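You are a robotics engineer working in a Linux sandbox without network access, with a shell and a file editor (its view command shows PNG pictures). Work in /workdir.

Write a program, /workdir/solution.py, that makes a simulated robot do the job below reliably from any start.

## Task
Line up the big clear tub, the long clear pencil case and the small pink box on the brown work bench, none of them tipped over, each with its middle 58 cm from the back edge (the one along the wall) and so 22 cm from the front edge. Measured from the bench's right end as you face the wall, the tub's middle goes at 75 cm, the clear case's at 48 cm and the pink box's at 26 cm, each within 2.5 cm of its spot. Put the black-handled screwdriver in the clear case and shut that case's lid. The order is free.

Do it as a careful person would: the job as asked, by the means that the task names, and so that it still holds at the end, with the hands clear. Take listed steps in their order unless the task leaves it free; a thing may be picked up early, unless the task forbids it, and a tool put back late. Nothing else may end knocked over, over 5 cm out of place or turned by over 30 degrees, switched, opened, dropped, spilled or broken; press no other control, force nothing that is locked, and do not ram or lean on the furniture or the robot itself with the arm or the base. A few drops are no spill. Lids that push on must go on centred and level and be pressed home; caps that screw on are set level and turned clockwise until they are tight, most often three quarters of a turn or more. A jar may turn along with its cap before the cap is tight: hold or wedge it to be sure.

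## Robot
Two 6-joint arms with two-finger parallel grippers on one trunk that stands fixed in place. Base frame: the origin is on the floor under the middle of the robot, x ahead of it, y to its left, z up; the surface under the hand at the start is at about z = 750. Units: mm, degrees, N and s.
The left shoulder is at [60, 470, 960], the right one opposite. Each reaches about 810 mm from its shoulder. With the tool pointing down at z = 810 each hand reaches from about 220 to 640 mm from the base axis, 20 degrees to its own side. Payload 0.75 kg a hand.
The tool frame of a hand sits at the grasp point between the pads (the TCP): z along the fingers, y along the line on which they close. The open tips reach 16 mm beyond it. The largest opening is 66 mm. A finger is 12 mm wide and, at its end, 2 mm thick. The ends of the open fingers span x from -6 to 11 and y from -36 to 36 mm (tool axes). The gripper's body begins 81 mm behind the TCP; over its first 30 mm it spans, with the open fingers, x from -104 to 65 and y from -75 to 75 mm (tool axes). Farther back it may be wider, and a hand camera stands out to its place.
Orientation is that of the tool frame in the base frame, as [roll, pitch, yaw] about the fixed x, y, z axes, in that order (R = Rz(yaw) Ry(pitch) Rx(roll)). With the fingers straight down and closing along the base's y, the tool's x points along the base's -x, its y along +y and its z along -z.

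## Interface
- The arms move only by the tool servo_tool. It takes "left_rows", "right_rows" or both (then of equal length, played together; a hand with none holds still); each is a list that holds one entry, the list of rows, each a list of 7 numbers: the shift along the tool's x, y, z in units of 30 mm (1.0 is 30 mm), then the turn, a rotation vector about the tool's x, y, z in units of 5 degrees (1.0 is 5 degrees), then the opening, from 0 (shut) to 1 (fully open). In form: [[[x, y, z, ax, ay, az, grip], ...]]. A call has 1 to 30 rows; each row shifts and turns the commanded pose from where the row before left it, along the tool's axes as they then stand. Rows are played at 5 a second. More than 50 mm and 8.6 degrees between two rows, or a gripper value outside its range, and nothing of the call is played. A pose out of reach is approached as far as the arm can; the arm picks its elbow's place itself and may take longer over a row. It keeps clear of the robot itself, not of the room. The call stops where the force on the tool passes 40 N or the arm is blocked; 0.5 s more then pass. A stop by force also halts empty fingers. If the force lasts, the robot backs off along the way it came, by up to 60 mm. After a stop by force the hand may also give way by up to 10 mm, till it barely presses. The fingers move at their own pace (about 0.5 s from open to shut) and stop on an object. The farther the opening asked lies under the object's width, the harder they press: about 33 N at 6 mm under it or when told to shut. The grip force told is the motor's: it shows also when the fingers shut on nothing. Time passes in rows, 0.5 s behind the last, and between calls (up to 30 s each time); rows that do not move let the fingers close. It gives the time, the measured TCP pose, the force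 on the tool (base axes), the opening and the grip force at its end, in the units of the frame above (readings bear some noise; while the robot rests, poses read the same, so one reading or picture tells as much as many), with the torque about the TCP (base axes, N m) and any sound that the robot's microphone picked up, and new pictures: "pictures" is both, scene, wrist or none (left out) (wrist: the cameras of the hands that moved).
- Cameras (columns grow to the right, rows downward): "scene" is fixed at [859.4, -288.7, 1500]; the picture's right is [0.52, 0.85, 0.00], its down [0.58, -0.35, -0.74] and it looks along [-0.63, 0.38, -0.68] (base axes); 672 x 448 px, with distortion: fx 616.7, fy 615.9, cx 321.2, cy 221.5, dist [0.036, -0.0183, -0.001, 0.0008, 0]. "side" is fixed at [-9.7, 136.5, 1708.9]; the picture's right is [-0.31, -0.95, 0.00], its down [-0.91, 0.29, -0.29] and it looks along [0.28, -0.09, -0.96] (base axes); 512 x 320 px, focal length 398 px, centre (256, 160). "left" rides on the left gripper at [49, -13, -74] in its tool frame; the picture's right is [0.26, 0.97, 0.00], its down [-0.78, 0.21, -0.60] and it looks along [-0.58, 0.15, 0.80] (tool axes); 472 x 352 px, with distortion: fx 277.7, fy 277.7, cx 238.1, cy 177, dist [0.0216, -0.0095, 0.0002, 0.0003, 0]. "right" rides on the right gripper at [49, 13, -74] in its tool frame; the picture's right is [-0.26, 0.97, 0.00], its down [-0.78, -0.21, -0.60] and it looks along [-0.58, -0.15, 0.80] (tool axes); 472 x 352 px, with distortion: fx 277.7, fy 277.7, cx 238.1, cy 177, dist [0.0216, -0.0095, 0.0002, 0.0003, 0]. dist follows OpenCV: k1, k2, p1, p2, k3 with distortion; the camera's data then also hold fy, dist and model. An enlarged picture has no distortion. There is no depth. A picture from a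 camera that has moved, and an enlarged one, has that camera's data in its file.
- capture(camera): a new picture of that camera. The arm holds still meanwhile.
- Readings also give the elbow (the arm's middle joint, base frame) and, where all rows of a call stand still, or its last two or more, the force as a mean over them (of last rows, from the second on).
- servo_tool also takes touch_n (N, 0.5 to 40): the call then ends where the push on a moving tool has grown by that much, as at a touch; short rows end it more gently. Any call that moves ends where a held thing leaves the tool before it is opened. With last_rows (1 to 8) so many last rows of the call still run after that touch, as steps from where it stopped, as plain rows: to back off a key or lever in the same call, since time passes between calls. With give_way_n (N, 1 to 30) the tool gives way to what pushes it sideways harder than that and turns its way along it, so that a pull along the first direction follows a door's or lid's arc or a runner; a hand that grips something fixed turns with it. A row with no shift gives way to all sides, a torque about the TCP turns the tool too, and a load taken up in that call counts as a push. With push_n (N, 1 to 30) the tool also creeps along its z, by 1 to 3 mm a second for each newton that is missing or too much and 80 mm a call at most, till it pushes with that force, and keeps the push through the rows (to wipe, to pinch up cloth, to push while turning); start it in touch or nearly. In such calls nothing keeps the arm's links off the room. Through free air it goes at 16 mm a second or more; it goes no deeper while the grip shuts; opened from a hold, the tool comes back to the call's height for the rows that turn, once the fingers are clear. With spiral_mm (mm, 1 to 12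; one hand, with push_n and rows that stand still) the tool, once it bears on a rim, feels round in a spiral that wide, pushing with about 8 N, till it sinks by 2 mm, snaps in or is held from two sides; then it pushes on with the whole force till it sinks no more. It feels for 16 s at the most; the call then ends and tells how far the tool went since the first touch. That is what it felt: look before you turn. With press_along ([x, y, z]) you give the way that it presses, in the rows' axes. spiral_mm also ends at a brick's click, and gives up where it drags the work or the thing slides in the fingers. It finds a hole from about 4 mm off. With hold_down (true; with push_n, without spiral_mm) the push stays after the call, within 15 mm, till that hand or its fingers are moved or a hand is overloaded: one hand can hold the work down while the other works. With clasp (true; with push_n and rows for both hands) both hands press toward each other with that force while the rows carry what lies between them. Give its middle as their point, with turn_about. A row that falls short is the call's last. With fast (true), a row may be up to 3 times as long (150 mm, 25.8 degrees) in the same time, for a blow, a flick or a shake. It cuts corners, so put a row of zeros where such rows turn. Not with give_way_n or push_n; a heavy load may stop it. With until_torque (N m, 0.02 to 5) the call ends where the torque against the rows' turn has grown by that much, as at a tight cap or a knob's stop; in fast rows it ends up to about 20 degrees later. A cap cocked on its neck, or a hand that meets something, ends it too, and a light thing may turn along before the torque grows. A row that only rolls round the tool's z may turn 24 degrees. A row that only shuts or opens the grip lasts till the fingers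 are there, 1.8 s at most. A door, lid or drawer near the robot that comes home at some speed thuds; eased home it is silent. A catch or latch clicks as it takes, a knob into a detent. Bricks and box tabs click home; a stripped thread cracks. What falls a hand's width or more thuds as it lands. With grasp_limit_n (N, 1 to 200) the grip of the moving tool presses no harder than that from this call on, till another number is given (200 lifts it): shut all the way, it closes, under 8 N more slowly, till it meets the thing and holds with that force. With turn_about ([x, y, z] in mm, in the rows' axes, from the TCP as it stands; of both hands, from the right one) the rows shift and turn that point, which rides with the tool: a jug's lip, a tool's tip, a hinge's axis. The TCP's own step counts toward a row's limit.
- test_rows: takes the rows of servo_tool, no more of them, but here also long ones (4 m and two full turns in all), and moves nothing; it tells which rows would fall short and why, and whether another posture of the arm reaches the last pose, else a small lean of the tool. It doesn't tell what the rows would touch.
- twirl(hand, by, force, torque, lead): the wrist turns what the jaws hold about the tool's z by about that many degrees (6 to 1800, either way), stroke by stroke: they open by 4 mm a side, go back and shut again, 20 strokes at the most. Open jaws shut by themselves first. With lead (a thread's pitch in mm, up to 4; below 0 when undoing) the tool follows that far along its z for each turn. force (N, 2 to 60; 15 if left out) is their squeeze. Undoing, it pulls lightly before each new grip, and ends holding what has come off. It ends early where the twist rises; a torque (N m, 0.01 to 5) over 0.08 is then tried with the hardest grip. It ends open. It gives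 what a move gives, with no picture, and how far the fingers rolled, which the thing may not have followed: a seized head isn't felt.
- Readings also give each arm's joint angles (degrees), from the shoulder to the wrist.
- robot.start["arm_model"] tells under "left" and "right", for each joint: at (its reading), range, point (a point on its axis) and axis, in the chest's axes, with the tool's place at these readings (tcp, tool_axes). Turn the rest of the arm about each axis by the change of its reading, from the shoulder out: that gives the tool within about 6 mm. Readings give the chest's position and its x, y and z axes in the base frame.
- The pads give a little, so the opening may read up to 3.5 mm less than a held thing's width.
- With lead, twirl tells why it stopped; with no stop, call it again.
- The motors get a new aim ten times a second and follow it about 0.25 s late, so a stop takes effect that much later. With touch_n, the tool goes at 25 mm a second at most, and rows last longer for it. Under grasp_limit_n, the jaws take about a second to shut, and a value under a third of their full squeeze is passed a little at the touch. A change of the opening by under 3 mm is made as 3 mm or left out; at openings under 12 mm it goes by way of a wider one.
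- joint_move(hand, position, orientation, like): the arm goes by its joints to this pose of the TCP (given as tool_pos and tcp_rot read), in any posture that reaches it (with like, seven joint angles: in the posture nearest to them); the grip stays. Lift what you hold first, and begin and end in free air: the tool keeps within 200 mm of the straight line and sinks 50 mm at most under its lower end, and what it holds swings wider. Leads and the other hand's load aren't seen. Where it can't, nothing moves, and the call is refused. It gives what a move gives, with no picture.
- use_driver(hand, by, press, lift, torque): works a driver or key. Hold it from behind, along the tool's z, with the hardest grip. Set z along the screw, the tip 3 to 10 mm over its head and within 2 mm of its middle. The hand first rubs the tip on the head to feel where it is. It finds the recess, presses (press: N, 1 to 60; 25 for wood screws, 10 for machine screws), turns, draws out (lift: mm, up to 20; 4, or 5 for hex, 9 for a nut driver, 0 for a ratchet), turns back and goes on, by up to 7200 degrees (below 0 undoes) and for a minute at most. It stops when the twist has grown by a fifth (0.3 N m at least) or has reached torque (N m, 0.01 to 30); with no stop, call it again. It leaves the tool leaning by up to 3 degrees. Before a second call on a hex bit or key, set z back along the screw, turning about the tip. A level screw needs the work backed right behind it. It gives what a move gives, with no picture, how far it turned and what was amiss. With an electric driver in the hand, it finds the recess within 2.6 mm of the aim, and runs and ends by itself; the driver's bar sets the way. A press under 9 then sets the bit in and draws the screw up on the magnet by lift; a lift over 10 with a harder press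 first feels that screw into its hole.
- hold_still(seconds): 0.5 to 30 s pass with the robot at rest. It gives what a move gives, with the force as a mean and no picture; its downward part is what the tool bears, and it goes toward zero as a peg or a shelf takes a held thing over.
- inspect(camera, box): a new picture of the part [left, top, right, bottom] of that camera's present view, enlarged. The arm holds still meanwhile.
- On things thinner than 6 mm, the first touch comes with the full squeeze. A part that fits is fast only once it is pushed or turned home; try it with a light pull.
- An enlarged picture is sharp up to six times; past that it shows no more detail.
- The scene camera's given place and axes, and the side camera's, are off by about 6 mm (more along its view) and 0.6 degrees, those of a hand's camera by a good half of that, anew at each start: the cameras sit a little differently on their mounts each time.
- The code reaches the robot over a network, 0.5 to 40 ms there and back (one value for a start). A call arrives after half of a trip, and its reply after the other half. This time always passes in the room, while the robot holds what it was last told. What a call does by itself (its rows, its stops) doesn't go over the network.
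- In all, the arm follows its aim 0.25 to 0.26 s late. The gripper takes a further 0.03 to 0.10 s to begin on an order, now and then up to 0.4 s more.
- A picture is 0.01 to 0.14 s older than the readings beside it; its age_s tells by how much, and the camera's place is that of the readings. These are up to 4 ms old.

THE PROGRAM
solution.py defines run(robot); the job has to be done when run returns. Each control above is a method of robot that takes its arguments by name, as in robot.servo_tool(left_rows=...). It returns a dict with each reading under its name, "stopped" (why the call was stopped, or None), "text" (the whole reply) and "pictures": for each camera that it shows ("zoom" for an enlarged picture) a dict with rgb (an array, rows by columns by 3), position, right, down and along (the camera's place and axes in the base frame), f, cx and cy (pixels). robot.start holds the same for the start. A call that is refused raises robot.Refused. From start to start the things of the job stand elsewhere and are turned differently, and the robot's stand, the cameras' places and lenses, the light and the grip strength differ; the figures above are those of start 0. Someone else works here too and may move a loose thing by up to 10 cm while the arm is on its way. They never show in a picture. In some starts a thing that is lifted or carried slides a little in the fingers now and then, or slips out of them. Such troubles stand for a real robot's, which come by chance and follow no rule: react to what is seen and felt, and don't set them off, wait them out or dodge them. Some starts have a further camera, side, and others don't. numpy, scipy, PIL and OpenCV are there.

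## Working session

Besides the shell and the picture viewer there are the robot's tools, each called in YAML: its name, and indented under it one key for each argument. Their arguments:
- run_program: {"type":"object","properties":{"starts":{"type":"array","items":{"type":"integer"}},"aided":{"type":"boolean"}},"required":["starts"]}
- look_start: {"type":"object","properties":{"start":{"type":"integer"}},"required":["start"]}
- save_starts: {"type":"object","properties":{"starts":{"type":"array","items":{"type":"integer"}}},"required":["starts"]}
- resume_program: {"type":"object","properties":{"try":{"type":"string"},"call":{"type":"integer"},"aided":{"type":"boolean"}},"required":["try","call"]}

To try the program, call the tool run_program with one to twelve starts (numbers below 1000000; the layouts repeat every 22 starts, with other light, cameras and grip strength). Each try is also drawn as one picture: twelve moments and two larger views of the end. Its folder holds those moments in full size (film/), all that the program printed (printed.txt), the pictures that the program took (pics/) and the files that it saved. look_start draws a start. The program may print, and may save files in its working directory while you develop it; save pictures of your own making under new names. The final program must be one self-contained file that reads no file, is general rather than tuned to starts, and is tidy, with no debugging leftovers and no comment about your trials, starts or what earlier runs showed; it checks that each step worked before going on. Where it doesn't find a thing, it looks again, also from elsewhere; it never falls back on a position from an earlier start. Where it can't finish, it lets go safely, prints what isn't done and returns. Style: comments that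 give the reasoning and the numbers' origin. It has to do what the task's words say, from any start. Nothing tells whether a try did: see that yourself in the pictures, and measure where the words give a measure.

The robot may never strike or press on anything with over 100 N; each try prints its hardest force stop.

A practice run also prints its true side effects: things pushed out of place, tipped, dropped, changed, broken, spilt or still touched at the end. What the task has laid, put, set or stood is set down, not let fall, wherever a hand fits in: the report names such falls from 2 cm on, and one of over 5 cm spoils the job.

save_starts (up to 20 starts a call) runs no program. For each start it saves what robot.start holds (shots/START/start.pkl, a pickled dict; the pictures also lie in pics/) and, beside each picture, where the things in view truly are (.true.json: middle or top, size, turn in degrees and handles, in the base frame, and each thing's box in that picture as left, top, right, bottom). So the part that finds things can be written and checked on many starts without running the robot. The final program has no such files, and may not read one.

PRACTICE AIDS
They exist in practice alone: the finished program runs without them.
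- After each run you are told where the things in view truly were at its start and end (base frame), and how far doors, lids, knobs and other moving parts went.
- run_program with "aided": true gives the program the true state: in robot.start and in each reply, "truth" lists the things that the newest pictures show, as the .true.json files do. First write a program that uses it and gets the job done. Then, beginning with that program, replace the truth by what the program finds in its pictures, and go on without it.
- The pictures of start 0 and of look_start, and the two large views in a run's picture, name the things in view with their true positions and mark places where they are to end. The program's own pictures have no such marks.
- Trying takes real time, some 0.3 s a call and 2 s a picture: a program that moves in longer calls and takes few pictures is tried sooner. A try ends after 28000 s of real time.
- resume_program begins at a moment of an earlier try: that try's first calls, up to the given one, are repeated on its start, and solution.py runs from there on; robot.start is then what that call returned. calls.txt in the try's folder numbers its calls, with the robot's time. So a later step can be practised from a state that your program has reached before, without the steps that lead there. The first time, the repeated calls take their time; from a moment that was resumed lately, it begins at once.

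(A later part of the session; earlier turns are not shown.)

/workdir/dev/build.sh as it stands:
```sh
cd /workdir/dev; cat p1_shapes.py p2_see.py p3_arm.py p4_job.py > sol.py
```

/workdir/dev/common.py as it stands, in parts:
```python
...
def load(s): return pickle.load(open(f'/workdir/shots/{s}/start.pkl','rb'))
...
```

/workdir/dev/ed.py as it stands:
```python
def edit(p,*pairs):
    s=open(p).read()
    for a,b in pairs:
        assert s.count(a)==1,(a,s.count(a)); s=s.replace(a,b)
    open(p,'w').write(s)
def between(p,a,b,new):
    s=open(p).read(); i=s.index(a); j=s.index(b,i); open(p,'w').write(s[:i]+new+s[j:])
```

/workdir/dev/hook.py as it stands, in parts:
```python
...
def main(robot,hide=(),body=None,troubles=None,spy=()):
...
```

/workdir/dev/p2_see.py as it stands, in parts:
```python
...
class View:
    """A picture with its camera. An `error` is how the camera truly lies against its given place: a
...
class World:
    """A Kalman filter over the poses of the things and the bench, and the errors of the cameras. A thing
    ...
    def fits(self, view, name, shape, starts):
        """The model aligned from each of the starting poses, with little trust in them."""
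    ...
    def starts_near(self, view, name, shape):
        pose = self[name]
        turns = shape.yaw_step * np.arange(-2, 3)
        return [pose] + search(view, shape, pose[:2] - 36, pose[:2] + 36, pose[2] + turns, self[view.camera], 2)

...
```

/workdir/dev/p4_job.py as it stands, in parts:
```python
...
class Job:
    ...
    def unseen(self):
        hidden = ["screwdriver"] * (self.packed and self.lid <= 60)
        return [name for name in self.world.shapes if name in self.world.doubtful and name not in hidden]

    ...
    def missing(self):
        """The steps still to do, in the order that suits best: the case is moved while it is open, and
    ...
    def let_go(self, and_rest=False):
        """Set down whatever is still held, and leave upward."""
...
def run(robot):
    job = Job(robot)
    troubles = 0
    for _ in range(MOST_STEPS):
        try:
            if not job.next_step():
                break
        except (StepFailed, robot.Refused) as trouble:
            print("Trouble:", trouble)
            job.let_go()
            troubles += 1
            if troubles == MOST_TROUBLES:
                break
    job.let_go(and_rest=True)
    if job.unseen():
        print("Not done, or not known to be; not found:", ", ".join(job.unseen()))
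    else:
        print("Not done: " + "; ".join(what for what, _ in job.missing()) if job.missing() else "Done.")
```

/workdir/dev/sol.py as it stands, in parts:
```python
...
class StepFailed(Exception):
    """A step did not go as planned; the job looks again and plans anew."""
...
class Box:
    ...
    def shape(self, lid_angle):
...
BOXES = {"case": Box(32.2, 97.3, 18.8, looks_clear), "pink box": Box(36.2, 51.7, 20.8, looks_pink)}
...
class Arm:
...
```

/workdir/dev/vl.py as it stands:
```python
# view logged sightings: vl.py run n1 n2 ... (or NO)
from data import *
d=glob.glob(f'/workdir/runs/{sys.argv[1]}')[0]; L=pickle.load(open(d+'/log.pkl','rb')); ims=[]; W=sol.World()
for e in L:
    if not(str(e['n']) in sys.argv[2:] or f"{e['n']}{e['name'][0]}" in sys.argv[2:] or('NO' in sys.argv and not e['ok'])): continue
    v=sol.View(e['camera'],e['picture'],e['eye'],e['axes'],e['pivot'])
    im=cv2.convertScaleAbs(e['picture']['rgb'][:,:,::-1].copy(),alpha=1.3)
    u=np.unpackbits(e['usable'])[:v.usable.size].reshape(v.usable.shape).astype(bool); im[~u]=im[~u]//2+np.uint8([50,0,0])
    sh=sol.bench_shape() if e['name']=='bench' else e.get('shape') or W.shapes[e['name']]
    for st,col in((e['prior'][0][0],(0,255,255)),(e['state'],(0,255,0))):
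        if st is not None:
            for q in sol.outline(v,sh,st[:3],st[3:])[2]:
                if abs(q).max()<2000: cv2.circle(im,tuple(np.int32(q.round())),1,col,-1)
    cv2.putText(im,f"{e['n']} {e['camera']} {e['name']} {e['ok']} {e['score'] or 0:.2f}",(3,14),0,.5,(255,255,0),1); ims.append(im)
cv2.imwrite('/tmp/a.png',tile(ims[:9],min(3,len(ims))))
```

```bash
cd /workdir/dev; nproc; R=$(ls ../runs | grep -E '^02[2467]_'); time python replay.py $R | cut -c1-170
```

```text
2
022_start11 bench [0, -2, 0] rel last {'case': [0, 0], 'tub': [-1, 0], 'pink': [1, -1]} max {'case': [2, 5], 'tub': [2, 2], 'pink': [5, 3]}
022_start14 bench [-3, -3, 0] rel last {'case': [3, -3], 'pink': [3, -1], 'tub': [3, 3]} max {'case': [4, 6], 'pink': [4, 1], 'tub': [5, 6]}
022_start15 bench [0, 0, 0] rel last {'case': [0, -2], 'pink': [-2, -2], 'tub': [-2, 0]} max {'case': [4, 6], 'pink': [4, 9], 'tub': [5, 4]}
022_start16 bench [-3, 2, 0] rel last {'case': [1, -2], 'pink': [1, -2], 'tub': [-2, -2]} max {'case': [8, 16], 'pink': [3, 7], 'tub': [8, 8]}
022_start17 bench [-4, -1, -1] rel last {'case': [-1, 0], 'pink': [-1, -1], 'tub': [-3, 3]} max {'case': [6, 7], 'pink': [3, 9], 'tub': [3, 7]}
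022_start18 bench [1, -1, 0] rel last {'case': [1, 1], 'pink': [1, -1], 'tub': [0, 2]} max {'case': [4, 8], 'pink': [3, 3], 'tub': [12, 6]}
022_start19 bench [0, -5, 0] rel last {'case': [5, -1], 'pink': [4, 0], 'tub': [5, 3]} max {'case': [9, 8], 'pink': [8, 11], 'tub': [10, 9]}
022_start20 bench [-2, 0, 0] rel last {'case': [1, -3], 'pink': [0, -1], 'tub': [1, 0]} max {'case': [8, 5], 'pink': [3, 6], 'tub': [3, 5]}
022_start21 bench [-4, -2, 0] rel last {'case': [3, 2], 'pink': [3, -1], 'tub': [3, 5]} max {'case': [5, 7], 'pink': [3, 3], 'tub': [4, 8]}
024_start40 bench [-1, -3, 0] rel last {'case': [7, 0], 'pink': [5, -1], 'tub': [5, 3]} max {'case': [12, 5], 'pink': [5, 3], 'tub': [6, 7]}
024_start41 bench [-5, -2, 0] rel last {'case': [2, -3], 'pink': [2, -1], 'tub': [3, 3]} max {'case': [4, 12], 'pink': [4, 7], 'tub': [5, 11]}
026_start205 bench [-2, 2, 0] rel last {'case': [1, -4], 'tub': [-2, -1], 'pink': [0, -1]} max {'case': [4, 12], 'tub': [4, 12], 'pink': [12, 16]}
026_start2345 bench [0, 0, 0] rel last {'case': [0, -4], 'pink': [-1, -3], 'tub': [1, -1]} max {'case': [4, 4], 'pink': [4, 3], 'tub': [6, 3]}
026_start54321 bench [1, 1, 1] rel last {'case': [2, 0], 'pink': [1, -2], 'tub': [7, -1]} max {'case': [26, 5], 'pink': [23, 4], 'tub': [31, 2]}
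026_start659 bench [-2, -1, 0] rel last {'case': [4, 0], 'pink': [3, 1], 'tub': [4, 4]} max {'case': [6, 11], 'pink': [6, 7], 'tub': [8, 14]}
026_start999983 bench [-3, -1, 0] rel last {'case': [3, -3], 'pink': [1, -1], 'tub': [2, -1]} max {'case': [5, 5], 'pink': [5, 3], 'tub': [3, 6]}
026_start99999 bench [-1, -2, 0] rel last {'pink': [3, -4], 'tub': [6, 2], 'case': [5, -5]} max {'pink': [6, 9], 'tub': [9, 6], 'case': [14, 9]}
027_start10007 bench [0, -2, 0] rel last {'case': [4, 3], 'pink': [2, -2], 'tub': [2, 2]} max {'case': [7, 6], 'pink': [3, 7], 'tub': [3, 4]}
027_start54321 bench [2, 0, 0] rel last {'case': [2, -2], 'pink': [-1, -2], 'tub': [1, 0]} max {'case': [24, 4], 'pink': [21, 4], 'tub': [39, 6]}
027_start883 bench [0, -1, 0] rel last {'case': [3, -2], 'tub': [-2, 3], 'pink': [0, -1]} max {'case': [6, 9], 'tub': [3, 8], 'pink': [4, 5]}
027_start99999 bench [0, -4, 0] rel last {'case': [5, -4], 'pink': [4, -2], 'tub': [5, 3]} max {'case': [8, 6], 'pink': [6, 7], 'tub': [9, 7]}
bench y rel [0, 0, -2, -2, 1, 1, 1, -1, 2, 1, 0, -2, -3, -1, 1, -2, -2, 1, -1, 0, -1] x [0, 3, -1, 0, -1, 1, 4, 0, 3, 6, 3, 0, 0, 3, 4, 2, 5, 3, 1, 0, 5]
rms [2.9 2.2] mean [ 1.9 -0.5] max [7.  4.6]
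real	1m0.537s
user	1m0.417s
sys	0m0.252s
```

```bash
cd /workdir; sed -n 1,30p runs/027_start54321/out.txt; cd dev; python vl.py 027_start54321 13b 16b 20b 23b 25b 28b
```

```text
5 t=5 calibrate [ 0.   0.3 -0.1  2.6  0.4  0.2] 
10 t=10 calibrate [ 0.  -0.1  0.  -0.8 -2.1  4.5] 
    13 right bench ok 0.61 e0.52 d[1, -4, 3]  
    16 right bench ok 0.54 e0.48 d[-1, -5, 3]  
    20 right bench ok 0.49 e0.46 d[-2, -3, 4]  
    23 scene bench ok 0.54 e0.54 d[-2, -1, 1]  
    23 scene case ok 0.85 e0.85 d[4, 8, 1]  6s
    23 scene pink b ok 0.71 e0.71 d[8, 6, 0]  8s
    23 scene tub ok 0.66 e0.63 d[3, 10, 1]  
    23 scene screwd NO 0.00 e0.00 d[-239, -71, 91]  5s
    25 left bench ok 0.61 e0.51 d[0, -1, 1]  
    28 left bench NO 0.41 e0.43 d[0, -1, 1]  
    32 right pink b ok 0.85 e0.85 d[0, 4, 0]  6s
    32 right bench ok 0.54 e0.46 d[1, 0, 1]  
    34 right pink b ok 0.51 e0.50 d[0, 2, 0]  
    34 right bench ok 0.68 e0.52 d[2, 0, 1]  
    37 left case ok 0.83 e0.73 d[-1, 1, 0]  6s
    39 left tub ok 0.86 e0.69 d[0, 3, 1]  
    42 right screwd NO 0.41 e0.42 d[-239, -71, 91]  
    44 right screwd ok 0.70 e0.70 d[-12, 15, 2]  
    44 right bench ok 0.71 e0.55 d[2, 0, 1]  
    47 left screwd ok 0.74 e0.74 d[-2, 3, 0]  
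49 t=72 plan ('case', ('left tips[0, 96, 6] h0 t0 l0 o36', 'bench', [224, 480, 0])) 1s
    52 left case ok 0.79 e0.74 d[-1, 2, 0]  
    55 left case ok 0.84 e0.60 d[-2, 2, 0]  
    57 left case ok 0.87 e0.63 d[-1, 2, 0]  
62 t=86 take ('case', 'left tips[0, 96, 7] h0 t0 l0 o36', 'gap', 2.0, 'off', [0, 1, -1], 'Fz', 7) 
    83 right case ok 0.80 e0.76 d[-3, 7, 2]  
    85 scene case ok 0.81 e0.81 d[-2, 4, 1]  
87 t=114 plan ('screwdriver', ('left tips[-20, 0, 0] h0 t0 l0 o44', 'case', [1, 0, -90])) 1s
```

View /tmp/a.png

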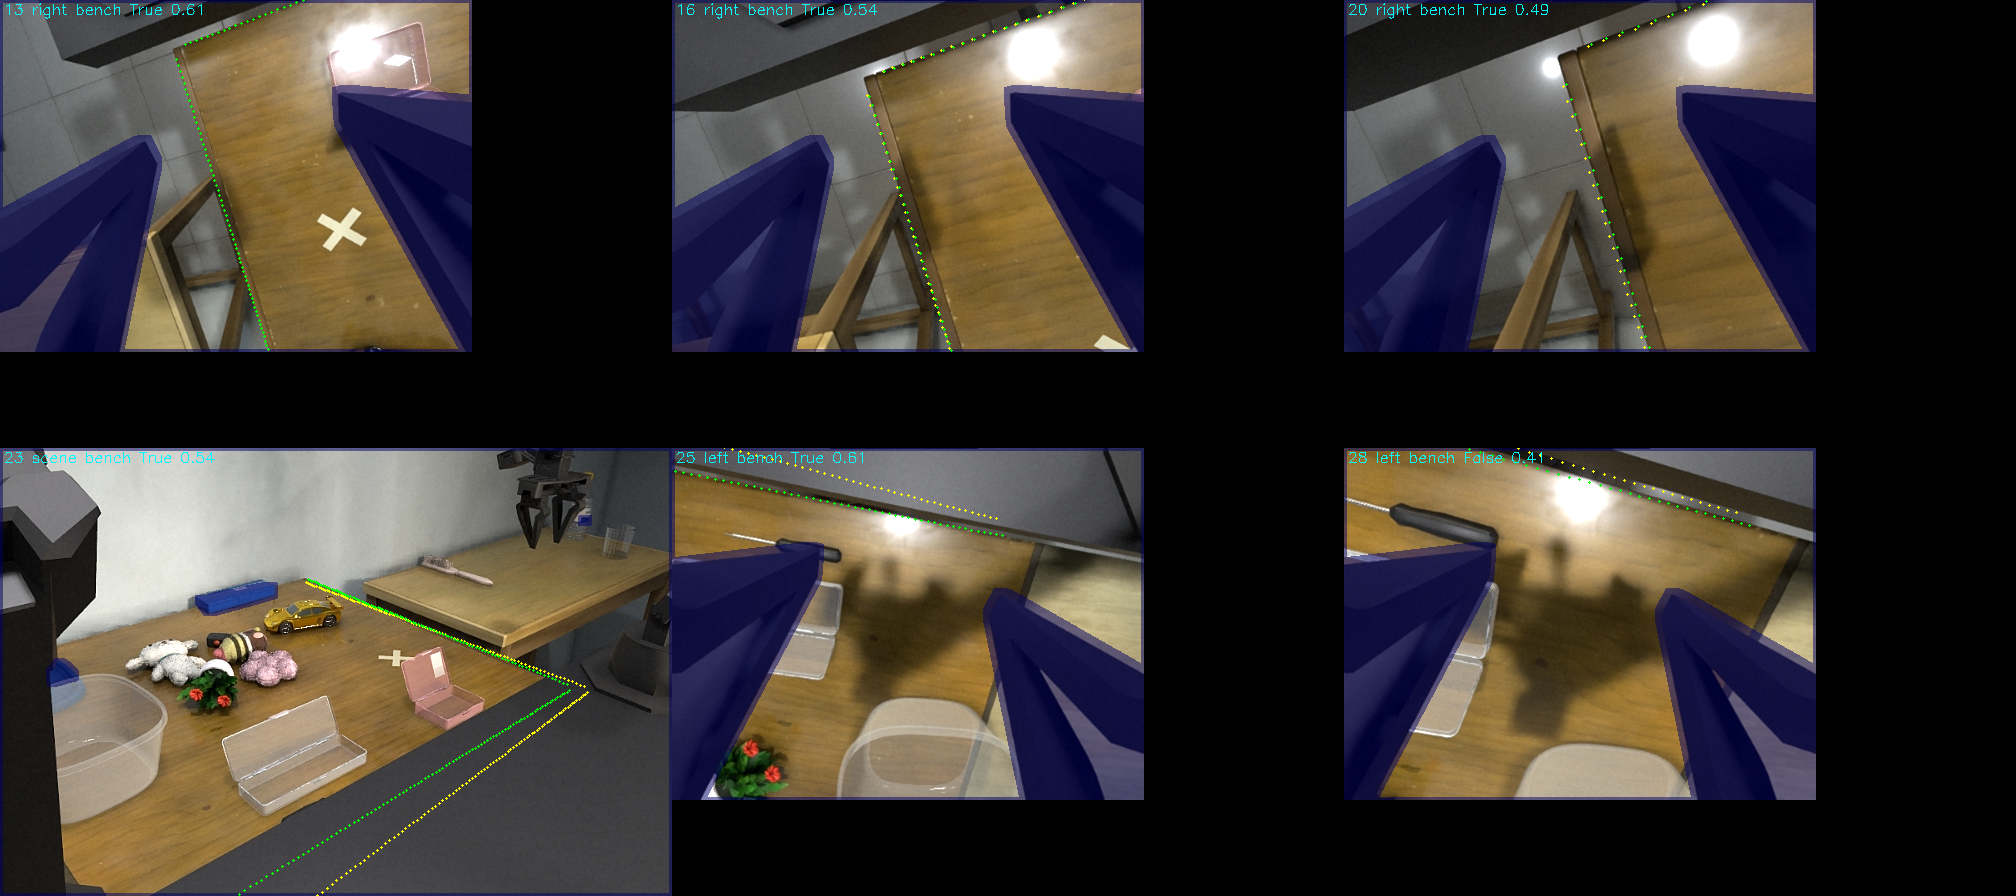

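```bash
cd /workdir/dev; python - <<'E'
from ed import *
edit('p4_job.py',('''    job.let_go(and_rest=True)
    if job.unseen():
        print("Not done, or not known to be; not found:", ", ".join(job.unseen()))
    else:
        print("Not done: " + "; ".join(what for what, _ in job.missing()) if job.missing() else "Done.")
''','''    job.let_go(and_rest=True)
    undone = [what for what, _ in job.missing()] + [f"the {name}'s place is in doubt" for name in job.unseen()]
    print("Not done: " + "; ".join(undone) if undone else "Done.")
'''))
E
sh build.sh
cat > /workdir/solution.py <<'E'
import sys; sys.path.insert(0,'/workdir/dev')
import hook, sol
def body(P):
    # fault injection: break off the first lid push at a start-dependent moment
    k=int(abs(P.start['left_tool_pos'][0])*10)%4
    k=int(open('/workdir/dev/counter').read()); open('/workdir/dev/counter','w').write(str(k+1))
    stop=[3,4,5,8][k%4]; print('inject at glide',stop)
    g=sol.Arm.glide; st=dict(n=0,done=False)
    def glide(s,*a,**kw):
        if sys._getframe(1).f_code.co_name=='shut_lid' and not st['done']:
            if st['n']==stop: st['done']=True; raise sol.StepFailed('injected')
            st['n']+=1
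        return g(s,*a,**kw)
    sol.Arm.glide=glide
    sol.run(P)
def run(robot): hook.main(robot,troubles=6,body=body)
E
echo 0 > counter
```

```text
(no output)
```

run_program:
  starts: [1001,1002,1003,1004]
  aided: true

```text
start 1001: the program ran to its end; ended at 307 s after 269 calls; force stops 0; side effects: none; picture: runs/028_start1001/film.png
truly, at the start (base frame, mm): clear pencil case middle [260.0, -130.0, 760.0], turned -90.0 degrees; work bench top [580.0, 110.0, 750.0], turned -90.0 degrees; screwdriver middle [243.0, 70.0, 758.0], turned -120.0 degrees; clear pencil case top [261.0, -130.0, 752.0], turned -90.0 degrees; clear pencil case lid middle [313.0, -130.0, 799.0], turned to 115.0 degrees (shut 0.0, open 115.0); storage tub middle [505.0, 316.0, 802.0], turned 90.0 degrees; pink box middle [246.0, -292.0, 761.0], turned -90.0 degrees; pink box lid middle [305.0, -292.0, 805.0], turned to 115.0 degrees (shut 0.0, open 115.0); plush flower middle [592.0, -149.0, 768.0]; artificial plant middle [583.0, -16.0, 781.0], turned -129.0 degrees; striped plush pig middle [684.0, -151.0, 776.0]; drive stick middle [712.0, -204.0, 787.0], turned to -0.0 degrees (shut 0.0, open 25.0); radio car middle [739.0, -347.0, 777.0], turned 72.0 degrees; rear wheels middle [723.0, -396.0, 765.0], turned to 0.0 degrees (shut 0.0, open 360.0); front wheels middle [756.0, -297.0, 765.0], turned to 0.0 degrees (shut 0.0, open 360.0); remote control middle [740.0, -171.0, 761.0], turned -136.0 degrees
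truly, at the end (base frame, mm): clear pencil case middle [395.0, -71.0, 760.0], turned -91.0 degrees; work bench top [580.0, 110.0, 750.0], turned -90.0 degrees; screwdriver middle [398.0, -71.0, 760.0], turned -92.0 degrees; clear pencil case top [396.0, -71.0, 752.0], turned -91.0 degrees; clear pencil case lid middle [394.0, -71.0, 778.0], turned to 3.6 degrees (shut 0.0, open 115.0); storage tub middle [400.0, 199.0, 802.0], turned 89.0 degrees; pink box middle [399.0, -291.0, 761.0], turned -91.0 degrees; pink box lid middle [457.0, -292.0, 805.0], turned to 114.8 degrees (shut 0.0, open 115.0)
truly, parts that move: clear pencil case lid turns from 0 (shut) to 115 (open) degrees: 115 at the start, 3.6 to 115 on the way, 3.6 at the end; pink box lid turns from 0 (shut) to 115 (open) degrees: 115 at the start, 114 to 115 on the way, 114.8 at the end; drive stick turns from 0 (shut) to 25 (open) degrees: -0 at the start, -0 to -0 on the way, -0 at the end; rear wheels turns from 0 (shut) to 360 (open) degrees: 0 at the start, 0 to 0 on the way, 0 at the end; front wheels turns from 0 (shut) to 360 (open) degrees: 0 at the start, 0 to 0 on the way, 0 at the end

start 1002: the program ran to its end; ended at 334 s after 285 calls; force stops 0; side effects: none; picture: runs/028_start1002/film.png
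truly, at the start (base frame, mm): clear pencil case middle [332.0, -107.0, 760.0], turned -90.0 degrees; work bench top [630.0, 160.0, 750.0], turned -90.0 degrees; screwdriver middle [370.0, 156.0, 758.0], turned -88.0 degrees; clear pencil case top [333.0, -107.0, 752.0], turned -90.0 degrees; clear pencil case lid middle [385.0, -107.0, 799.0], turned to 115.0 degrees (shut 0.0, open 115.0); storage tub middle [566.0, 326.0, 802.0], turned 174.0 degrees; pink box middle [356.0, -321.0, 761.0], turned -90.0 degrees; pink box lid middle [415.0, -321.0, 805.0], turned to 115.0 degrees (shut 0.0, open 115.0); plush flower middle [642.0, -99.0, 768.0]; artificial plant middle [633.0, 34.0, 781.0], turned -129.0 degrees
truly, at the end (base frame, mm): clear pencil case middle [458.0, -16.0, 760.0], turned -96.0 degrees; work bench top [630.0, 160.0, 750.0], turned -90.0 degrees; screwdriver middle [459.0, -26.0, 760.0], turned -95.0 degrees; clear pencil case top [459.0, -16.0, 752.0], turned -96.0 degrees; clear pencil case lid middle [456.0, -16.0, 776.0], turned to -0.0 degrees (shut 0.0, open 115.0); storage tub middle [446.0, 251.0, 802.0], turned 180.0 degrees; pink box middle [453.0, -236.0, 761.0], turned -90.0 degrees; pink box lid middle [511.0, -236.0, 805.0], turned to 115.0 degrees (shut 0.0, open 115.0)
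truly, parts that move: clear pencil case lid turns from 0 (shut) to 115 (open) degrees: 115 at the start, -0 to 115 on the way, -0 at the end; pink box lid turns from 0 (shut) to 115 (open) degrees: 115 at the start, 114.4 to 115 on the way, 115 at the end; rear wheels turns from 0 (shut) to 360 (open) degrees: 0 at the start, 0 to 0 on the way, 0 at the end; drive stick turns from 0 (shut) to 25 (open) degrees: -0 at the start, -0 to -0 on the way, -0 at the end; front wheels turns from 0 (shut) to 360 (open) degrees: 0 at the start, 0 to 0 on the way, 0 at the end; light button slides from 0 (shut) to 3 (open) mm: -0 at the start, -0 to -0 on the way, -0 at the end

start 1003: the program ran to its end; ended at 399 s after 327 calls; force stops 0; side effects: none; picture: runs/028_start1003/film.png
truly, at the start (base frame, mm): clear pencil case middle [249.0, -97.0, 760.0], turned -90.0 degrees; work bench top [580.0, 160.0, 750.0], turned -90.0 degrees; screwdriver middle [297.0, 180.0, 758.0], turned -68.0 degrees; clear pencil case top [250.0, -97.0, 752.0], turned -90.0 degrees; clear pencil case lid middle [302.0, -97.0, 799.0], turned to 115.0 degrees (shut 0.0, open 115.0); storage tub middle [503.0, 259.0, 802.0], turned 176.0 degrees; pink box middle [277.0, -372.0, 761.0], turned -90.0 degrees; pink box lid middle [336.0, -372.0, 805.0], turned to 115.0 degrees (shut 0.0, open 115.0); plush flower middle [592.0, -99.0, 768.0]; artificial plant middle [583.0, 34.0, 781.0], turned -129.0 degrees
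truly, at the end (base frame, mm): clear pencil case middle [396.0, -6.0, 760.0], turned -95.0 degrees; work bench top [580.0, 160.0, 750.0], turned -90.0 degrees; screwdriver middle [398.0, -13.0, 760.0], turned -94.0 degrees; clear pencil case top [397.0, -6.0, 752.0], turned -95.0 degrees; clear pencil case lid middle [394.0, -5.0, 776.0], turned to -0.0 degrees (shut 0.0, open 115.0); storage tub middle [394.0, 248.0, 802.0], turned -180.0 degrees; pink box middle [400.0, -246.0, 761.0], turned -90.0 degrees; pink box lid middle [458.0, -245.0, 805.0], turned to 115.0 degrees (shut 0.0, open 115.0)
truly, parts that move: clear pencil case lid turns from 0 (shut) to 115 (open) degrees: 115 at the start, -0 to 115 on the way, -0 at the end; pink box lid turns from 0 (shut) to 115 (open) degrees: 115 at the start, 115 to 115 on the way, 115 at the end; rear wheels turns from 0 (shut) to 360 (open) degrees: 0 at the start, 0 to 0 on the way, 0 at the end; drive stick turns from 0 (shut) to 25 (open) degrees: -0 at the start, -0 to -0 on the way, -0 at the end; front wheels turns from 0 (shut) to 360 (open) degrees: 0 at the start, 0 to 0 on the way, 0 at the end; light button slides from 0 (shut) to 3 (open) mm: -0 at the start, -0 to -0 on the way, -0 at the end

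start 1004: the program ran to its end; ended at 1200 s after 978 calls; force stops 0; side effects: none; picture: runs/028_start1004/film.png
truly, at the start (base frame, mm): clear pencil case middle [320.0, -124.0, 760.0], turned -90.0 degrees; work bench top [630.0, 160.0, 750.0], turned -90.0 degrees; screwdriver middle [371.0, 213.0, 758.0], turned -34.0 degrees; clear pencil case top [321.0, -124.0, 752.0], turned -90.0 degrees; clear pencil case lid middle [373.0, -124.0, 799.0], turned to 115.0 degrees (shut 0.0, open 115.0); storage tub middle [580.0, 274.0, 802.0], turned -84.0 degrees; pink box middle [344.0, -329.0, 761.0], turned -90.0 degrees; pink box lid middle [403.0, -329.0, 805.0], turned to 115.0 degrees (shut 0.0, open 115.0); plush flower middle [642.0, -99.0, 768.0]; drive stick middle [762.0, -154.0, 787.0], turned to -0.0 degrees (shut 0.0, open 25.0); rear wheels middle [773.0, -346.0, 765.0], turned to 0.0 degrees (shut 0.0, open 360.0); striped plush pig middle [734.0, -101.0, 776.0]; radio car middle [789.0, -297.0, 777.0], turned 72.0 degrees; artificial plant middle [633.0, 34.0, 781.0], turned -129.0 degrees; front wheels middle [806.0, -247.0, 765.0], turned to 0.0 degrees (shut 0.0, open 360.0); remote control middle [790.0, -121.0, 761.0], turned -136.0 degrees
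truly, at the end (base frame, mm): clear pencil case middle [474.0, -20.0, 760.0], turned -81.0 degrees; work bench top [630.0, 160.0, 750.0], turned -90.0 degrees; screwdriver middle [479.0, -22.0, 760.0], turned -80.0 degrees; clear pencil case top [474.0, -20.0, 752.0], turned -81.0 degrees; clear pencil case lid middle [471.0, -20.0, 776.0], turned to -0.0 degrees (shut 0.0, open 115.0); storage tub middle [456.0, 311.0, 802.0], turned -88.0 degrees; pink box middle [448.0, -235.0, 761.0], turned -90.0 degrees; pink box lid middle [507.0, -235.0, 805.0], turned to 115.0 degrees (shut 0.0, open 115.0)
truly, parts that move: clear pencil case lid turns from 0 (shut) to 115 (open) degrees: 115 at the start, -0 to 115 on the way, -0 at the end; pink box lid turns from 0 (shut) to 115 (open) degrees: 115 at the start, 115 to 115 on the way, 115 at the end; drive stick turns from 0 (shut) to 25 (open) degrees: -0 at the start, -0 to -0 on the way, -0 at the end; rear wheels turns from 0 (shut) to 360 (open) degrees: 0 at the start, 0 to 0 on the way, 0 at the end; front wheels turns from 0 (shut) to 360 (open) degrees: 0 at the start, 0 to 0 on the way, 0 at the end; light button slides from 0 (shut) to 3 (open) mm: -0 at the start, -0 to -0 on the way, -0 at the end
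```

```bash
cd /workdir; for s in 1001 1002 1003; do echo == $s; grep -n -A40 'injected' runs/028_start$s/out.txt | cut -c1-130 | grep -v bench | head -32; head -1 runs/028_start$s/out.txt; done
```

```text
== 1001
51:Trouble: injected
52-193 t=231 read_lid (0, 3.6) 
53-    193 right case ok 0.72 e0.73 d[2, -2, 0]  
54-    195 scene case ok 0.96 e0.96 d[2, -2, 0]  
55-    196 side case ok 0.93 e0.93 d[2, -2, 0]  
57-    201 right pink b ok 0.68 e0.68 d[3, -3, 0]  
59-    204 right pink b ok 0.75 e0.71 d[2, -3, 0]  
60-    207 right pink b ok 0.80 e0.73 d[2, -3, 0]  
61-212 t=253 take ('pink box', 'right tips[0, 51, 6] h0 t0 l0 o36', 'gap', 2.0, 'off', [0, -1, -1], 'Fz', 8) 
62-    230 right pink b ok 0.76 e0.75 d[-3, -8, 0]  4s
63-    232 scene pink b ok 0.88 e0.88 d[-1, -4, 0]  
64-    233 side pink b ok 0.84 e0.84 d[-1, -5, 0]  
66-    237 left tub ok 0.67 e0.61 d[1, -2, 0]  
67-    240 left tub ok 0.75 e0.56 d[1, -2, 0]  
68-    242 left tub ok 0.76 e0.55 d[1, -2, 0]  
69-249 t=288 take ('tub', 'left tips[0, -106, 75] h360 t0 l11 o44', 'gap', 2.6, 'off', [0, 1, 0], 'Fz', 7) 
70-    266 left tub ok 0.86 e0.71 d[-3, -1, 1]  
71-    268 scene case ok 0.96 e0.96 d[2, -2, 0]  
72-    268 scene pink b ok 0.88 e0.88 d[-1, -4, 0]  
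73-    268 scene tub ok 0.90 e0.90 d[-2, -3, 0]  
74-    269 side case ok 0.93 e0.93 d[1, -2, 0]  
75-    269 side pink b ok 0.84 e0.84 d[-1, -4, 0]  
76-    269 side tub ok 0.72 e0.72 d[-1, -3, 0]  
77-Done.
78-END {'case': [-5, -1], 'pink': [-1, -1], 'tub': [0, -1]} sd [3, 0, -91] lid 3.6 114.8
79-real 486 calls 269
inject at glide 8
== 1002
54:Trouble: injected
55-186 t=225 read_lid (60, 50.7) 
56-    186 right case ok 0.82 e0.76 d[-1, -4, 4]  
57-    188 scene case ok 0.78 e0.78 d[0, -5, 3]  
58-    189 side case ok 0.58 e0.58 d[0, -4, 2]  
59-192 t=235 read_lid (80, 50.7) 
60-    192 right case ok 0.69 e0.66 d[0, -4, 2]  
61-      [204] heard: thud
62-207 t=252 shut_lid True 
63-209 t=253 read_lid (0, -0.0) 
64-    209 right case ok 0.98 e0.92 d[-1, -5, 2]  
65-    211 scene case ok 0.94 e0.94 d[-1, -5, 2]  
66-    212 side case ok 0.91 e0.91 d[-1, -5, 2]  
68-    217 right pink b ok 0.85 e0.85 d[1, 0, 1]  
70-    220 right pink b ok 0.76 e0.72 d[1, -1, 0]  
71-    222 right pink b ok 0.88 e0.80 d[1, -1, 0]  
72-228 t=275 take ('pink box', 'right tips[0, 51, 4] h0 t0 l0 o36', 'gap', 1.9, 'off', [-2, 0, 0], 'Fz', 6) 
73-    245 right pink b ok 0.85 e0.85 d[-4, 2, 1]  
75-    247 scene pink b ok 0.76 e0.76 d[-1, -1, 0]  
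76-    248 side pink b ok 0.74 e0.74 d[0, -2, 1]  
78-    252 left tub ok 0.84 e0.71 d[1, -2, 0]  
80-    255 left tub ok 0.83 e0.61 d[1, -2, 0]  
81-    258 left tub ok 0.83 e0.61 d[1, -2, 0]  
82-263 t=312 take ('tub', 'left tips[-106, 0, 77] h270 t0 l11 o44', 'gap', 2.7, 'off', [1, 0, -1], 'Fz', 8) 
83-    280 left tub ok 0.82 e0.69 d[-6, -3, 0]  
84-    282 scene tub ok 0.81 e0.81 d[0, -2, 0]  
85-    283 side tub ok 0.67 e0.67 d[0, -2, -1]  
86-    284 scene case ok 0.91 e0.91 d[-1, -4, 1]  
87-    284 scene pink b ok 0.77 e0.77 d[0, -2, 1]  
88-    284 scene tub ok 0.80 e0.80 d[0, -2, -1]  
89-    285 side case ok 0.91 e0.91 d[-1, -4, 1]  
90-    285 side pink b ok 0.74 e0.74 d[0, -2, 1]  
inject at glide 5
== 1003
49:Trouble: injected
50-175 t=222 read_lid (60, 80.6) 
51-    175 right case ok 0.66 e0.66 d[-14, 0, 0]  
52-    177 scene case NO 0.33 e0.33 d[-14, 0, 0]  
53-    178 side case ok 0.78 e0.78 d[-6, 0, 0]  
54-181 t=233 read_lid (80, 80.6) 
55-    181 right case ok 0.81 e0.76 d[-4, -1, 0]  
56-196 t=249 shut_lid True 
57-198 t=250 read_lid (80, 80.6) 
58-    198 right case ok 0.68 e0.65 d[-4, -1, 0]  
59-    200 scene case NO 0.32 e0.32 d[-4, -1, 0]  
60-    201 side case ok 0.84 e0.84 d[-3, -1, 0]  
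61-204 t=261 read_lid (80, 80.6) 
62-    204 left case ok 0.89 e0.81 d[-2, -2, 1]  
63-206 t=265 read_lid (80, 80.6) 
64-    206 left case ok 0.84 e0.59 d[-2, -1, 0]  
65-208 t=268 read_lid (80, 80.6) 
66-    208 left case ok 0.86 e0.60 d[-2, -1, 1]  
67-213 t=275 take ('case', 'left tips[-11, 96, 9] h0 t24 l0 o36', 'gap', 1.9, 'off', [1, 0, -1], 'Fz', 6) 
68-216 t=278 read_lid (80, 80.5) 
69-    216 right case ok 0.64 e0.61 d[-2, -2, 1]  4s
70-      [249] heard: thud
71-250 t=317 shut_lid True 
72-252 t=319 read_lid (0, -0.0) 
73-    252 right case ok 0.90 e0.90 d[2, -5, 4]  
74-    254 scene case NO 0.45 e0.45 d[2, -5, 4]  
75-    255 side case ok 0.94 e0.94 d[2, -4, 3]  
77-    260 right pink b ok 0.81 e0.81 d[0, -2, 1]  
79-    263 right pink b ok 0.75 e0.71 d[0, -2, 1]  
81-    266 right pink b ok 0.83 e0.77 d[0, -2, 1]  
82-271 t=340 take ('pink box', 'right tips[0, 51, 6] h0 t0 l0 o36', 'gap', 2.0, 'off', [-1, 1, 0], 'Fz', 6) 
83-    292 right pink b ok 0.80 e0.80 d[-4, 0, 1]  
inject at glide 3
```

```bash
cd /workdir; head -1 runs/028_start1004/out.txt; grep -A400 'injected' runs/028_start1004/out.txt | cut -c1-130 | grep -v 'bench ok' | head -90; tail -4 runs/028_start1004/out.txt
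```

```text
inject at glide 4
Trouble: injected
183 t=221 read_lid (40, 67.1) 
    183 right case ok 0.71 e0.67 d[-2, 1, 1]  
    185 scene case NO 0.35 e0.36 d[-2, 1, 1]  
    186 side case ok 0.78 e0.78 d[-1, 1, 1]  
189 t=232 read_lid (40, 67.1) 
    189 right case ok 0.85 e0.78 d[-2, 1, 1]  
      [202] heard: thud
205 t=250 shut_lid True 
207 t=251 read_lid (0, -0.0) 
    207 right case ok 0.99 e0.96 d[-5, 0, -180]  
    209 scene case ok 0.69 e0.68 d[-4, -3, -180]  
    210 side case ok 0.96 e0.96 d[-3, -3, -180]  
210 t=257 drag_case False 
212 t=257 plan ('tub', ('left tips[-106, 0, 76] h90 t0 l-11 o44', 'bench', [220, 810, 0])) 1s
    214 left tub ok 0.69 e0.57 d[-2, 0, -1]  
    217 left tub ok 0.67 e0.53 d[-2, 0, -1]  
    220 left tub ok 0.68 e0.54 d[-2, 0, -1]  
225 t=272 take ('tub', 'left tips[-106, 0, 76] h90 t0 l-11 o44', 'gap', 2.5, 'off', [1, 1, 0], 'Fz', 9) 
    241 left tub ok 0.81 e0.68 d[0, -1, -2]  
    243 scene tub ok 0.77 e0.74 d[-3, 0, -1]  
    244 side tub ok 0.82 e0.82 d[-3, 0, -1]  
244 t=292 drag_case False 
246 t=295 read_lid (0, -0.0) 
    246 right case ok 1.00 e0.96 d[-3, -2, -180]  
    248 right pink b ok 0.81 e0.81 d[-2, -3, 0]  
    251 left tub ok 0.85 e0.71 d[-3, 0, -1]  
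    253 scene case ok 0.68 e0.68 d[-3, -3, -180]  
    253 scene pink b ok 0.77 e0.77 d[-2, -4, 0]  
    253 scene tub ok 0.77 e0.75 d[-3, 0, -1]  
    254 side case ok 0.96 e0.96 d[-2, -3, -180]  
    254 side pink b ok 0.87 e0.87 d[-2, -4, 0]  
    254 side tub ok 0.82 e0.82 d[-3, 0, -1]  
254 t=308 drag_case False 
256 t=313 read_lid (0, -0.0) 
    256 right case ok 0.95 e0.88 d[-2, -2, -180]  
    258 right pink b ok 0.88 e0.88 d[-2, -3, 0]  
    261 left tub ok 0.84 e0.70 d[-3, 0, -1]  
    263 scene case ok 0.68 e0.67 d[-2, -2, -180]  
    263 scene pink b ok 0.77 e0.77 d[-2, -4, 0]  
    263 scene tub ok 0.77 e0.75 d[-3, 1, -1]  
    264 side case ok 0.96 e0.96 d[-2, -2, -180]  
    264 side pink b ok 0.87 e0.87 d[-2, -4, 0]  
    264 side tub ok 0.80 e0.80 d[-3, 1, -1]  
266 t=326 plan ('pink box', ('right tips[0, 51, 6] h0 t0 l0 o36', 'bench', [220, 260, 0])) 1s
    269 right pink b ok 0.87 e0.87 d[-2, -3, 0]  
    272 right pink b ok 0.77 e0.73 d[-2, -3, 0]  
    275 right pink b ok 0.89 e0.75 d[-2, -3, 0]  
280 t=343 take ('pink box', 'right tips[0, 51, 7] h0 t0 l0 o36', 'gap', 1.7, 'off', [0, 0, 0], 'Fz', 6) 
    299 right pink b ok 0.83 e0.83 d[-5, -4, -1]  
    301 scene pink b ok 0.81 e0.81 d[-3, -4, -1]  
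    302 side pink b ok 0.84 e0.84 d[-2, -3, 0]  
302 t=367 drag_case False 
304 t=370 read_lid (0, -0.0) 
    304 right case ok 1.00 e0.95 d[-2, -2, -180]  
    306 right pink b ok 0.82 e0.82 d[-2, -4, 0]  
    309 left tub ok 0.85 e0.70 d[-3, 1, -1]  
    311 scene case ok 0.69 e0.68 d[-2, -2, -180]  
    311 scene pink b ok 0.81 e0.81 d[-2, -4, 0]  
    311 scene tub ok 0.77 e0.75 d[-3, 1, -1]  
    312 side case ok 0.96 e0.96 d[-2, -2, -180]  
    312 side pink b ok 0.84 e0.84 d[-2, -4, 0]  
    312 side tub ok 0.81 e0.81 d[-2, 1, -1]  
312 t=383 drag_case False 
314 t=388 read_lid (0, -0.0) 
    314 right case ok 1.00 e0.95 d[-2, -2, -180]  
    316 right pink b ok 0.86 e0.86 d[-2, -4, 0]  
    319 left tub ok 0.84 e0.70 d[-2, 1, -1]  
    321 scene case ok 0.68 e0.68 d[-2, -2, -180]  
    321 scene pink b ok 0.82 e0.82 d[-2, -4, 0]  
    321 scene tub ok 0.77 e0.74 d[-2, 1, -1]  
    322 side case ok 0.96 e0.96 d[-2, -2, 180]  
    322 side pink b ok 0.84 e0.84 d[-2, -4, 0]  
    322 side tub ok 0.80 e0.80 d[-2, 1, -1]  
324 t=401 plan ('tub', ('left tips[0, -106, 76] h360 t0 l11 o44', 'bench', [220, 750, 0])) 1s
    326 left tub ok 0.79 e0.71 d[-2, 1, -1]  
    329 left tub ok 0.82 e0.61 d[-2, 1, -1]  
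    332 left tub ok 0.80 e0.61 d[-2, 1, -1]  
337 t=416 take ('tub', 'left tips[0, -106, 75] h360 t0 l11 o44', 'gap', 2.5, 'off', [0, 1, -1], 'Fz', 7) 
    351 left tub ok 0.83 e0.69 d[-5, 2, -1]  
    353 scene tub ok 0.74 e0.74 d[-3, 1, 0]  
    354 side tub ok 0.80 e0.80 d[-3, 1, 0]  
354 t=431 drag_case False 
356 t=431 plan ('tub', ('left tips[0, 106, 76] h0 t0 l-11 o44', 'bench', [220, 810, -360])) 1s
    358 left tub ok 0.81 e0.67 d[-3, 0, -1]  
    361 left tub ok 0.82 e0.59 d[-3, 1, 0]  
    364 left tub ok 0.85 e0.60 d[-3, 1, 0]  
369 t=444 take ('tub', 'left tips[0, 106, 76] h0 t0 l-11 o44', 'gap', 2.5, 'off', [1, 0, -1], 'Fz', 6) 
    383 left tub ok 0.79 e0.66 d[-3, -3, -1]  
    385 scene tub ok 0.79 e0.76 d[-3, 1, 0]  
965 t=1187 take ('tub', 'left tips[0, 106, 75] h0 t0 l-11 o44', 'gap', 2.5, 'off', [1, -1, -1], 'Fz', 11) 
Not done: the case is not on its spot; the tub is not on its spot; the tub's place is in doubt
END {'case': [24, 0], 'pink': [-2, 5], 'tub': [6, 61]} sd [5, -3, -89] lid -0.0 115.0
real 1873 calls 978
```

```bash
cd /workdir/dev; cat > lidtest.py <<'E'
from data import *
import glob
for r in sys.argv[1:]:
    L=pickle.load(open(f'/workdir/runs/{r}/log.pkl','rb')); tot=np.zeros(7); last=None; k=0
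    for e in L:
        if e['name']!='case' or e['lid'] is None or e['lid']>110: continue
        if last is None or abs(e['lid']-last)>3: tot[:]=0; k=0
        last=e['lid']; k+=1
        if k>5: continue
        v=sol.View(e['camera'],e['picture'],e['eye'],e['axes'],e['pivot'])
        v.usable=np.unpackbits(e['usable'])[:v.usable.size].reshape(v.usable.shape).astype(bool)
        W=sol.World(); (mean,cov),_=e['prior']; slot=np.r_[W.slots['case'],W.slots[v.camera]]
        W.mean[slot]=mean; W.covariance[np.ix_(slot,slot)]=cov
        s=[]
        for a in (0,20,40,60,80,100,115):
            sh=sol.BOXES['case'].shape(a)
            s.append(max((f.evidence for f in W.fits(v,'case',sh,W.starts_near(v,'case',sh))),default=0))
        s=np.array(s)
        if s.max()>sol.SURE: tot+=s
        print(r,e['n'],v.camera[:5].ljust(5),f"{e['lid']:5.0f}",s.round(2),'->',(0,20,40,60,80,100,115)[tot.argmax()])
E
python lidtest.py 028_start1001 028_start1002 028_start1003 028_start1004
```

```text
028_start1001 193 right     4 [0.73 0.56 0.47 0.42 0.29 0.3  0.33] -> 0
028_start1001 195 scene     4 [0.96 0.68 0.61 0.39 0.34 0.41 0.43] -> 0
028_start1001 196 side      4 [0.93 0.87 0.84 0.79 0.78 0.5  0.55] -> 0
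028_start1001 268 scene     4 [0.96 0.68 0.59 0.39 0.37 0.41 0.43] -> 0
028_start1001 269 side      4 [0.93 0.87 0.84 0.79 0.77 0.5  0.55] -> 0
028_start1002 186 right    51 [0.52 0.57 0.72 0.76 0.47 0.51 0.52] -> 60
028_start1002 188 scene    51 [0.52 0.64 0.74 0.78 0.73 0.49 0.52] -> 60
028_start1002 189 side     51 [0.69 0.45 0.52 0.58 0.54 0.53 0.34] -> 60
028_start1002 192 right    51 [0.41 0.51 0.56 0.59 0.66 0.6  0.61] -> 60
028_start1002 209 right    -0 [0.92 0.49 0.42 0.37 0.3  0.34 0.31] -> 0
028_start1002 211 scene    -0 [0.94 0.75 0.66 0.58 0.42 0.4  0.41] -> 0
028_start1002 212 side     -0 [0.91 0.6  0.63 0.66 0.62 0.57 0.4 ] -> 0
028_start1002 284 scene    -0 [0.91 0.71 0.61 0.54 0.47 0.42 0.41] -> 0
028_start1002 285 side     -0 [0.91 0.6  0.63 0.65 0.62 0.56 0.4 ] -> 0
028_start1003 175 right    81 [0.49 0.4  0.54 0.66 0.66 0.52 0.54] -> 60
028_start1003 177 scene    81 [0.23 0.22 0.37 0.29 0.33 0.23 0.28] -> 60
028_start1003 178 side     81 [0.64 0.75 0.8  0.78 0.85 0.61 0.58] -> 80
028_start1003 181 right    81 [0.63 0.64 0.71 0.54 0.76 0.6  0.62] -> 80
028_start1003 198 right    81 [0.49 0.46 0.57 0.44 0.66 0.56 0.54] -> 80
028_start1003 252 right    -0 [0.9  0.43 0.37 0.27 0.29 0.3  0.31] -> 0
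028_start1003 254 scene    -0 [0.29 0.22 0.25 0.19 0.19 0.22 0.22] -> 0
028_start1003 255 side     -0 [0.93 0.89 0.85 0.78 0.73 0.55 0.53] -> 0
028_start1003 326 scene    -0 [0.36 0.26 0.24 0.23 0.23 0.21 0.23] -> 0
028_start1003 327 side     -0 [0.94 0.89 0.84 0.78 0.73 0.54 0.54] -> 0
028_start1004 183 right    67 [0.37 0.59 0.67 0.47 0.51 0.53 0.55] -> 40
028_start1004 185 scene    67 [0.6  0.3  0.32 0.49 0.51 0.48 0.48] -> 115
028_start1004 186 side     67 [0.61 0.71 0.78 0.83 0.78 0.57 0.57] -> 80
028_start1004 189 right    67 [0.51 0.71 0.78 0.65 0.68 0.63 0.62] -> 40
028_start1004 207 right    -0 [0.94 0.56 0.49 0.39 0.54 0.42 0.38] -> 0
028_start1004 209 scene    -0 [0.68 0.4  0.37 0.29 0.31 0.29 0.31] -> 0
028_start1004 210 side     -0 [0.96 0.85 0.85 0.81 0.78 0.41 0.46] -> 0
028_start1004 246 right    -0 [0.96 0.38 0.32 0.38 0.45 0.53 0.54] -> 0
028_start1004 253 scene    -0 [0.67 0.4  0.37 0.27 0.32 0.28 0.31] -> 0
```

```bash
cd /workdir/dev; sed -i 's/np.zeros(7)/np.zeros(12)/; s/(0,20,40,60,80,100,115)/(0,10,20,30,40,50,60,70,80,90,100,115)/g; s/s.round(2)/(s*100).round().astype(int)/' lidtest.py; time python lidtest.py 028_start1001 028_start1002 028_start1003 028_start1004
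```

```text
028_start1001 193 right     4 [73 63 56 52 47 45 42 31 29 32 30 33] -> 0
028_start1001 195 scene     4 [96 78 68 62 61 54 39 39 34 40 41 43] -> 0
028_start1001 196 side      4 [93 86 87 86 84 82 79 75 78 56 50 55] -> 0
028_start1001 268 scene     4 [96 78 68 62 59 52 39 42 37 43 41 43] -> 0
028_start1001 269 side      4 [93 86 87 86 84 81 79 75 77 57 50 55] -> 0
028_start1002 186 right    51 [52 51 57 64 72 79 76 48 47 48 51 52] -> 50
028_start1002 188 scene    51 [52 58 64 69 74 87 78 76 73 46 49 52] -> 50
028_start1002 189 side     51 [69 51 45 50 52 59 58 56 54 52 53 34] -> 50
028_start1002 192 right    51 [41 50 51 53 56 75 59 62 66 58 60 61] -> 50
028_start1002 209 right    -0 [92 58 49 44 42 40 37 33 30 27 34 31] -> 0
028_start1002 211 scene    -0 [94 82 75 70 66 61 58 56 42 38 40 41] -> 0
028_start1002 212 side     -0 [91 69 60 64 63 67 66 64 62 61 57 40] -> 0
028_start1002 284 scene    -0 [91 78 71 66 61 57 54 52 47 42 42 41] -> 0
028_start1002 285 side     -0 [91 69 60 63 63 67 65 64 62 61 56 40] -> 0
028_start1003 175 right    81 [49 37 40 49 54 58 66 52 66 53 52 54] -> 60
028_start1003 177 scene    81 [23 25 22 22 37 20 29 36 33 28 23 28] -> 60
028_start1003 178 side     81 [64 70 75 78 80 80 78 81 85 76 61 58] -> 80
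028_start1003 181 right    81 [63 65 64 69 71 53 54 56 76 61 60 62] -> 80
028_start1003 198 right    81 [49 35 46 52 57 60 44 52 66 55 56 54] -> 80
028_start1003 252 right    -0 [90 49 43 37 37 38 27 27 29 29 30 31] -> 0
028_start1003 254 scene    -0 [29 24 22 25 25 21 19 20 19 24 22 22] -> 0
028_start1003 255 side     -0 [93 89 89 87 85 81 78 76 73 49 55 53] -> 0
028_start1003 326 scene    -0 [36 25 26 21 24 23 23 23 23 21 21 23] -> 0
028_start1003 327 side     -0 [94 89 89 87 84 81 78 76 73 49 54 54] -> 0
028_start1004 183 right    67 [37 48 59 63 67 67 47 80 51 51 53 55] -> 70
028_start1004 185 scene    67 [60 36 30 30 32 39 49 53 51 46 48 48] -> 70
028_start1004 186 side     67 [61 67 71 75 78 79 83 85 78 73 57 57] -> 70
028_start1004 189 right    67 [51 70 71 76 78 63 65 71 68 63 63 62] -> 70
028_start1004 207 right    -0 [94 64 56 53 49 46 39 42 54 41 42 38] -> 0
028_start1004 209 scene    -0 [68 45 40 39 37 37 29 28 31 34 29 31] -> 0
028_start1004 210 side     -0 [96 82 85 87 85 83 81 79 78 76 41 46] -> 0
028_start1004 246 right    -0 [96 38 38 32 32 34 38 32 45 54 53 54] -> 0
028_start1004 253 scene    -0 [67 44 40 38 37 36 27 27 32 33 28 31] -> 0
real	0m54.585s
user	0m53.969s
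sys	0m0.735s
```

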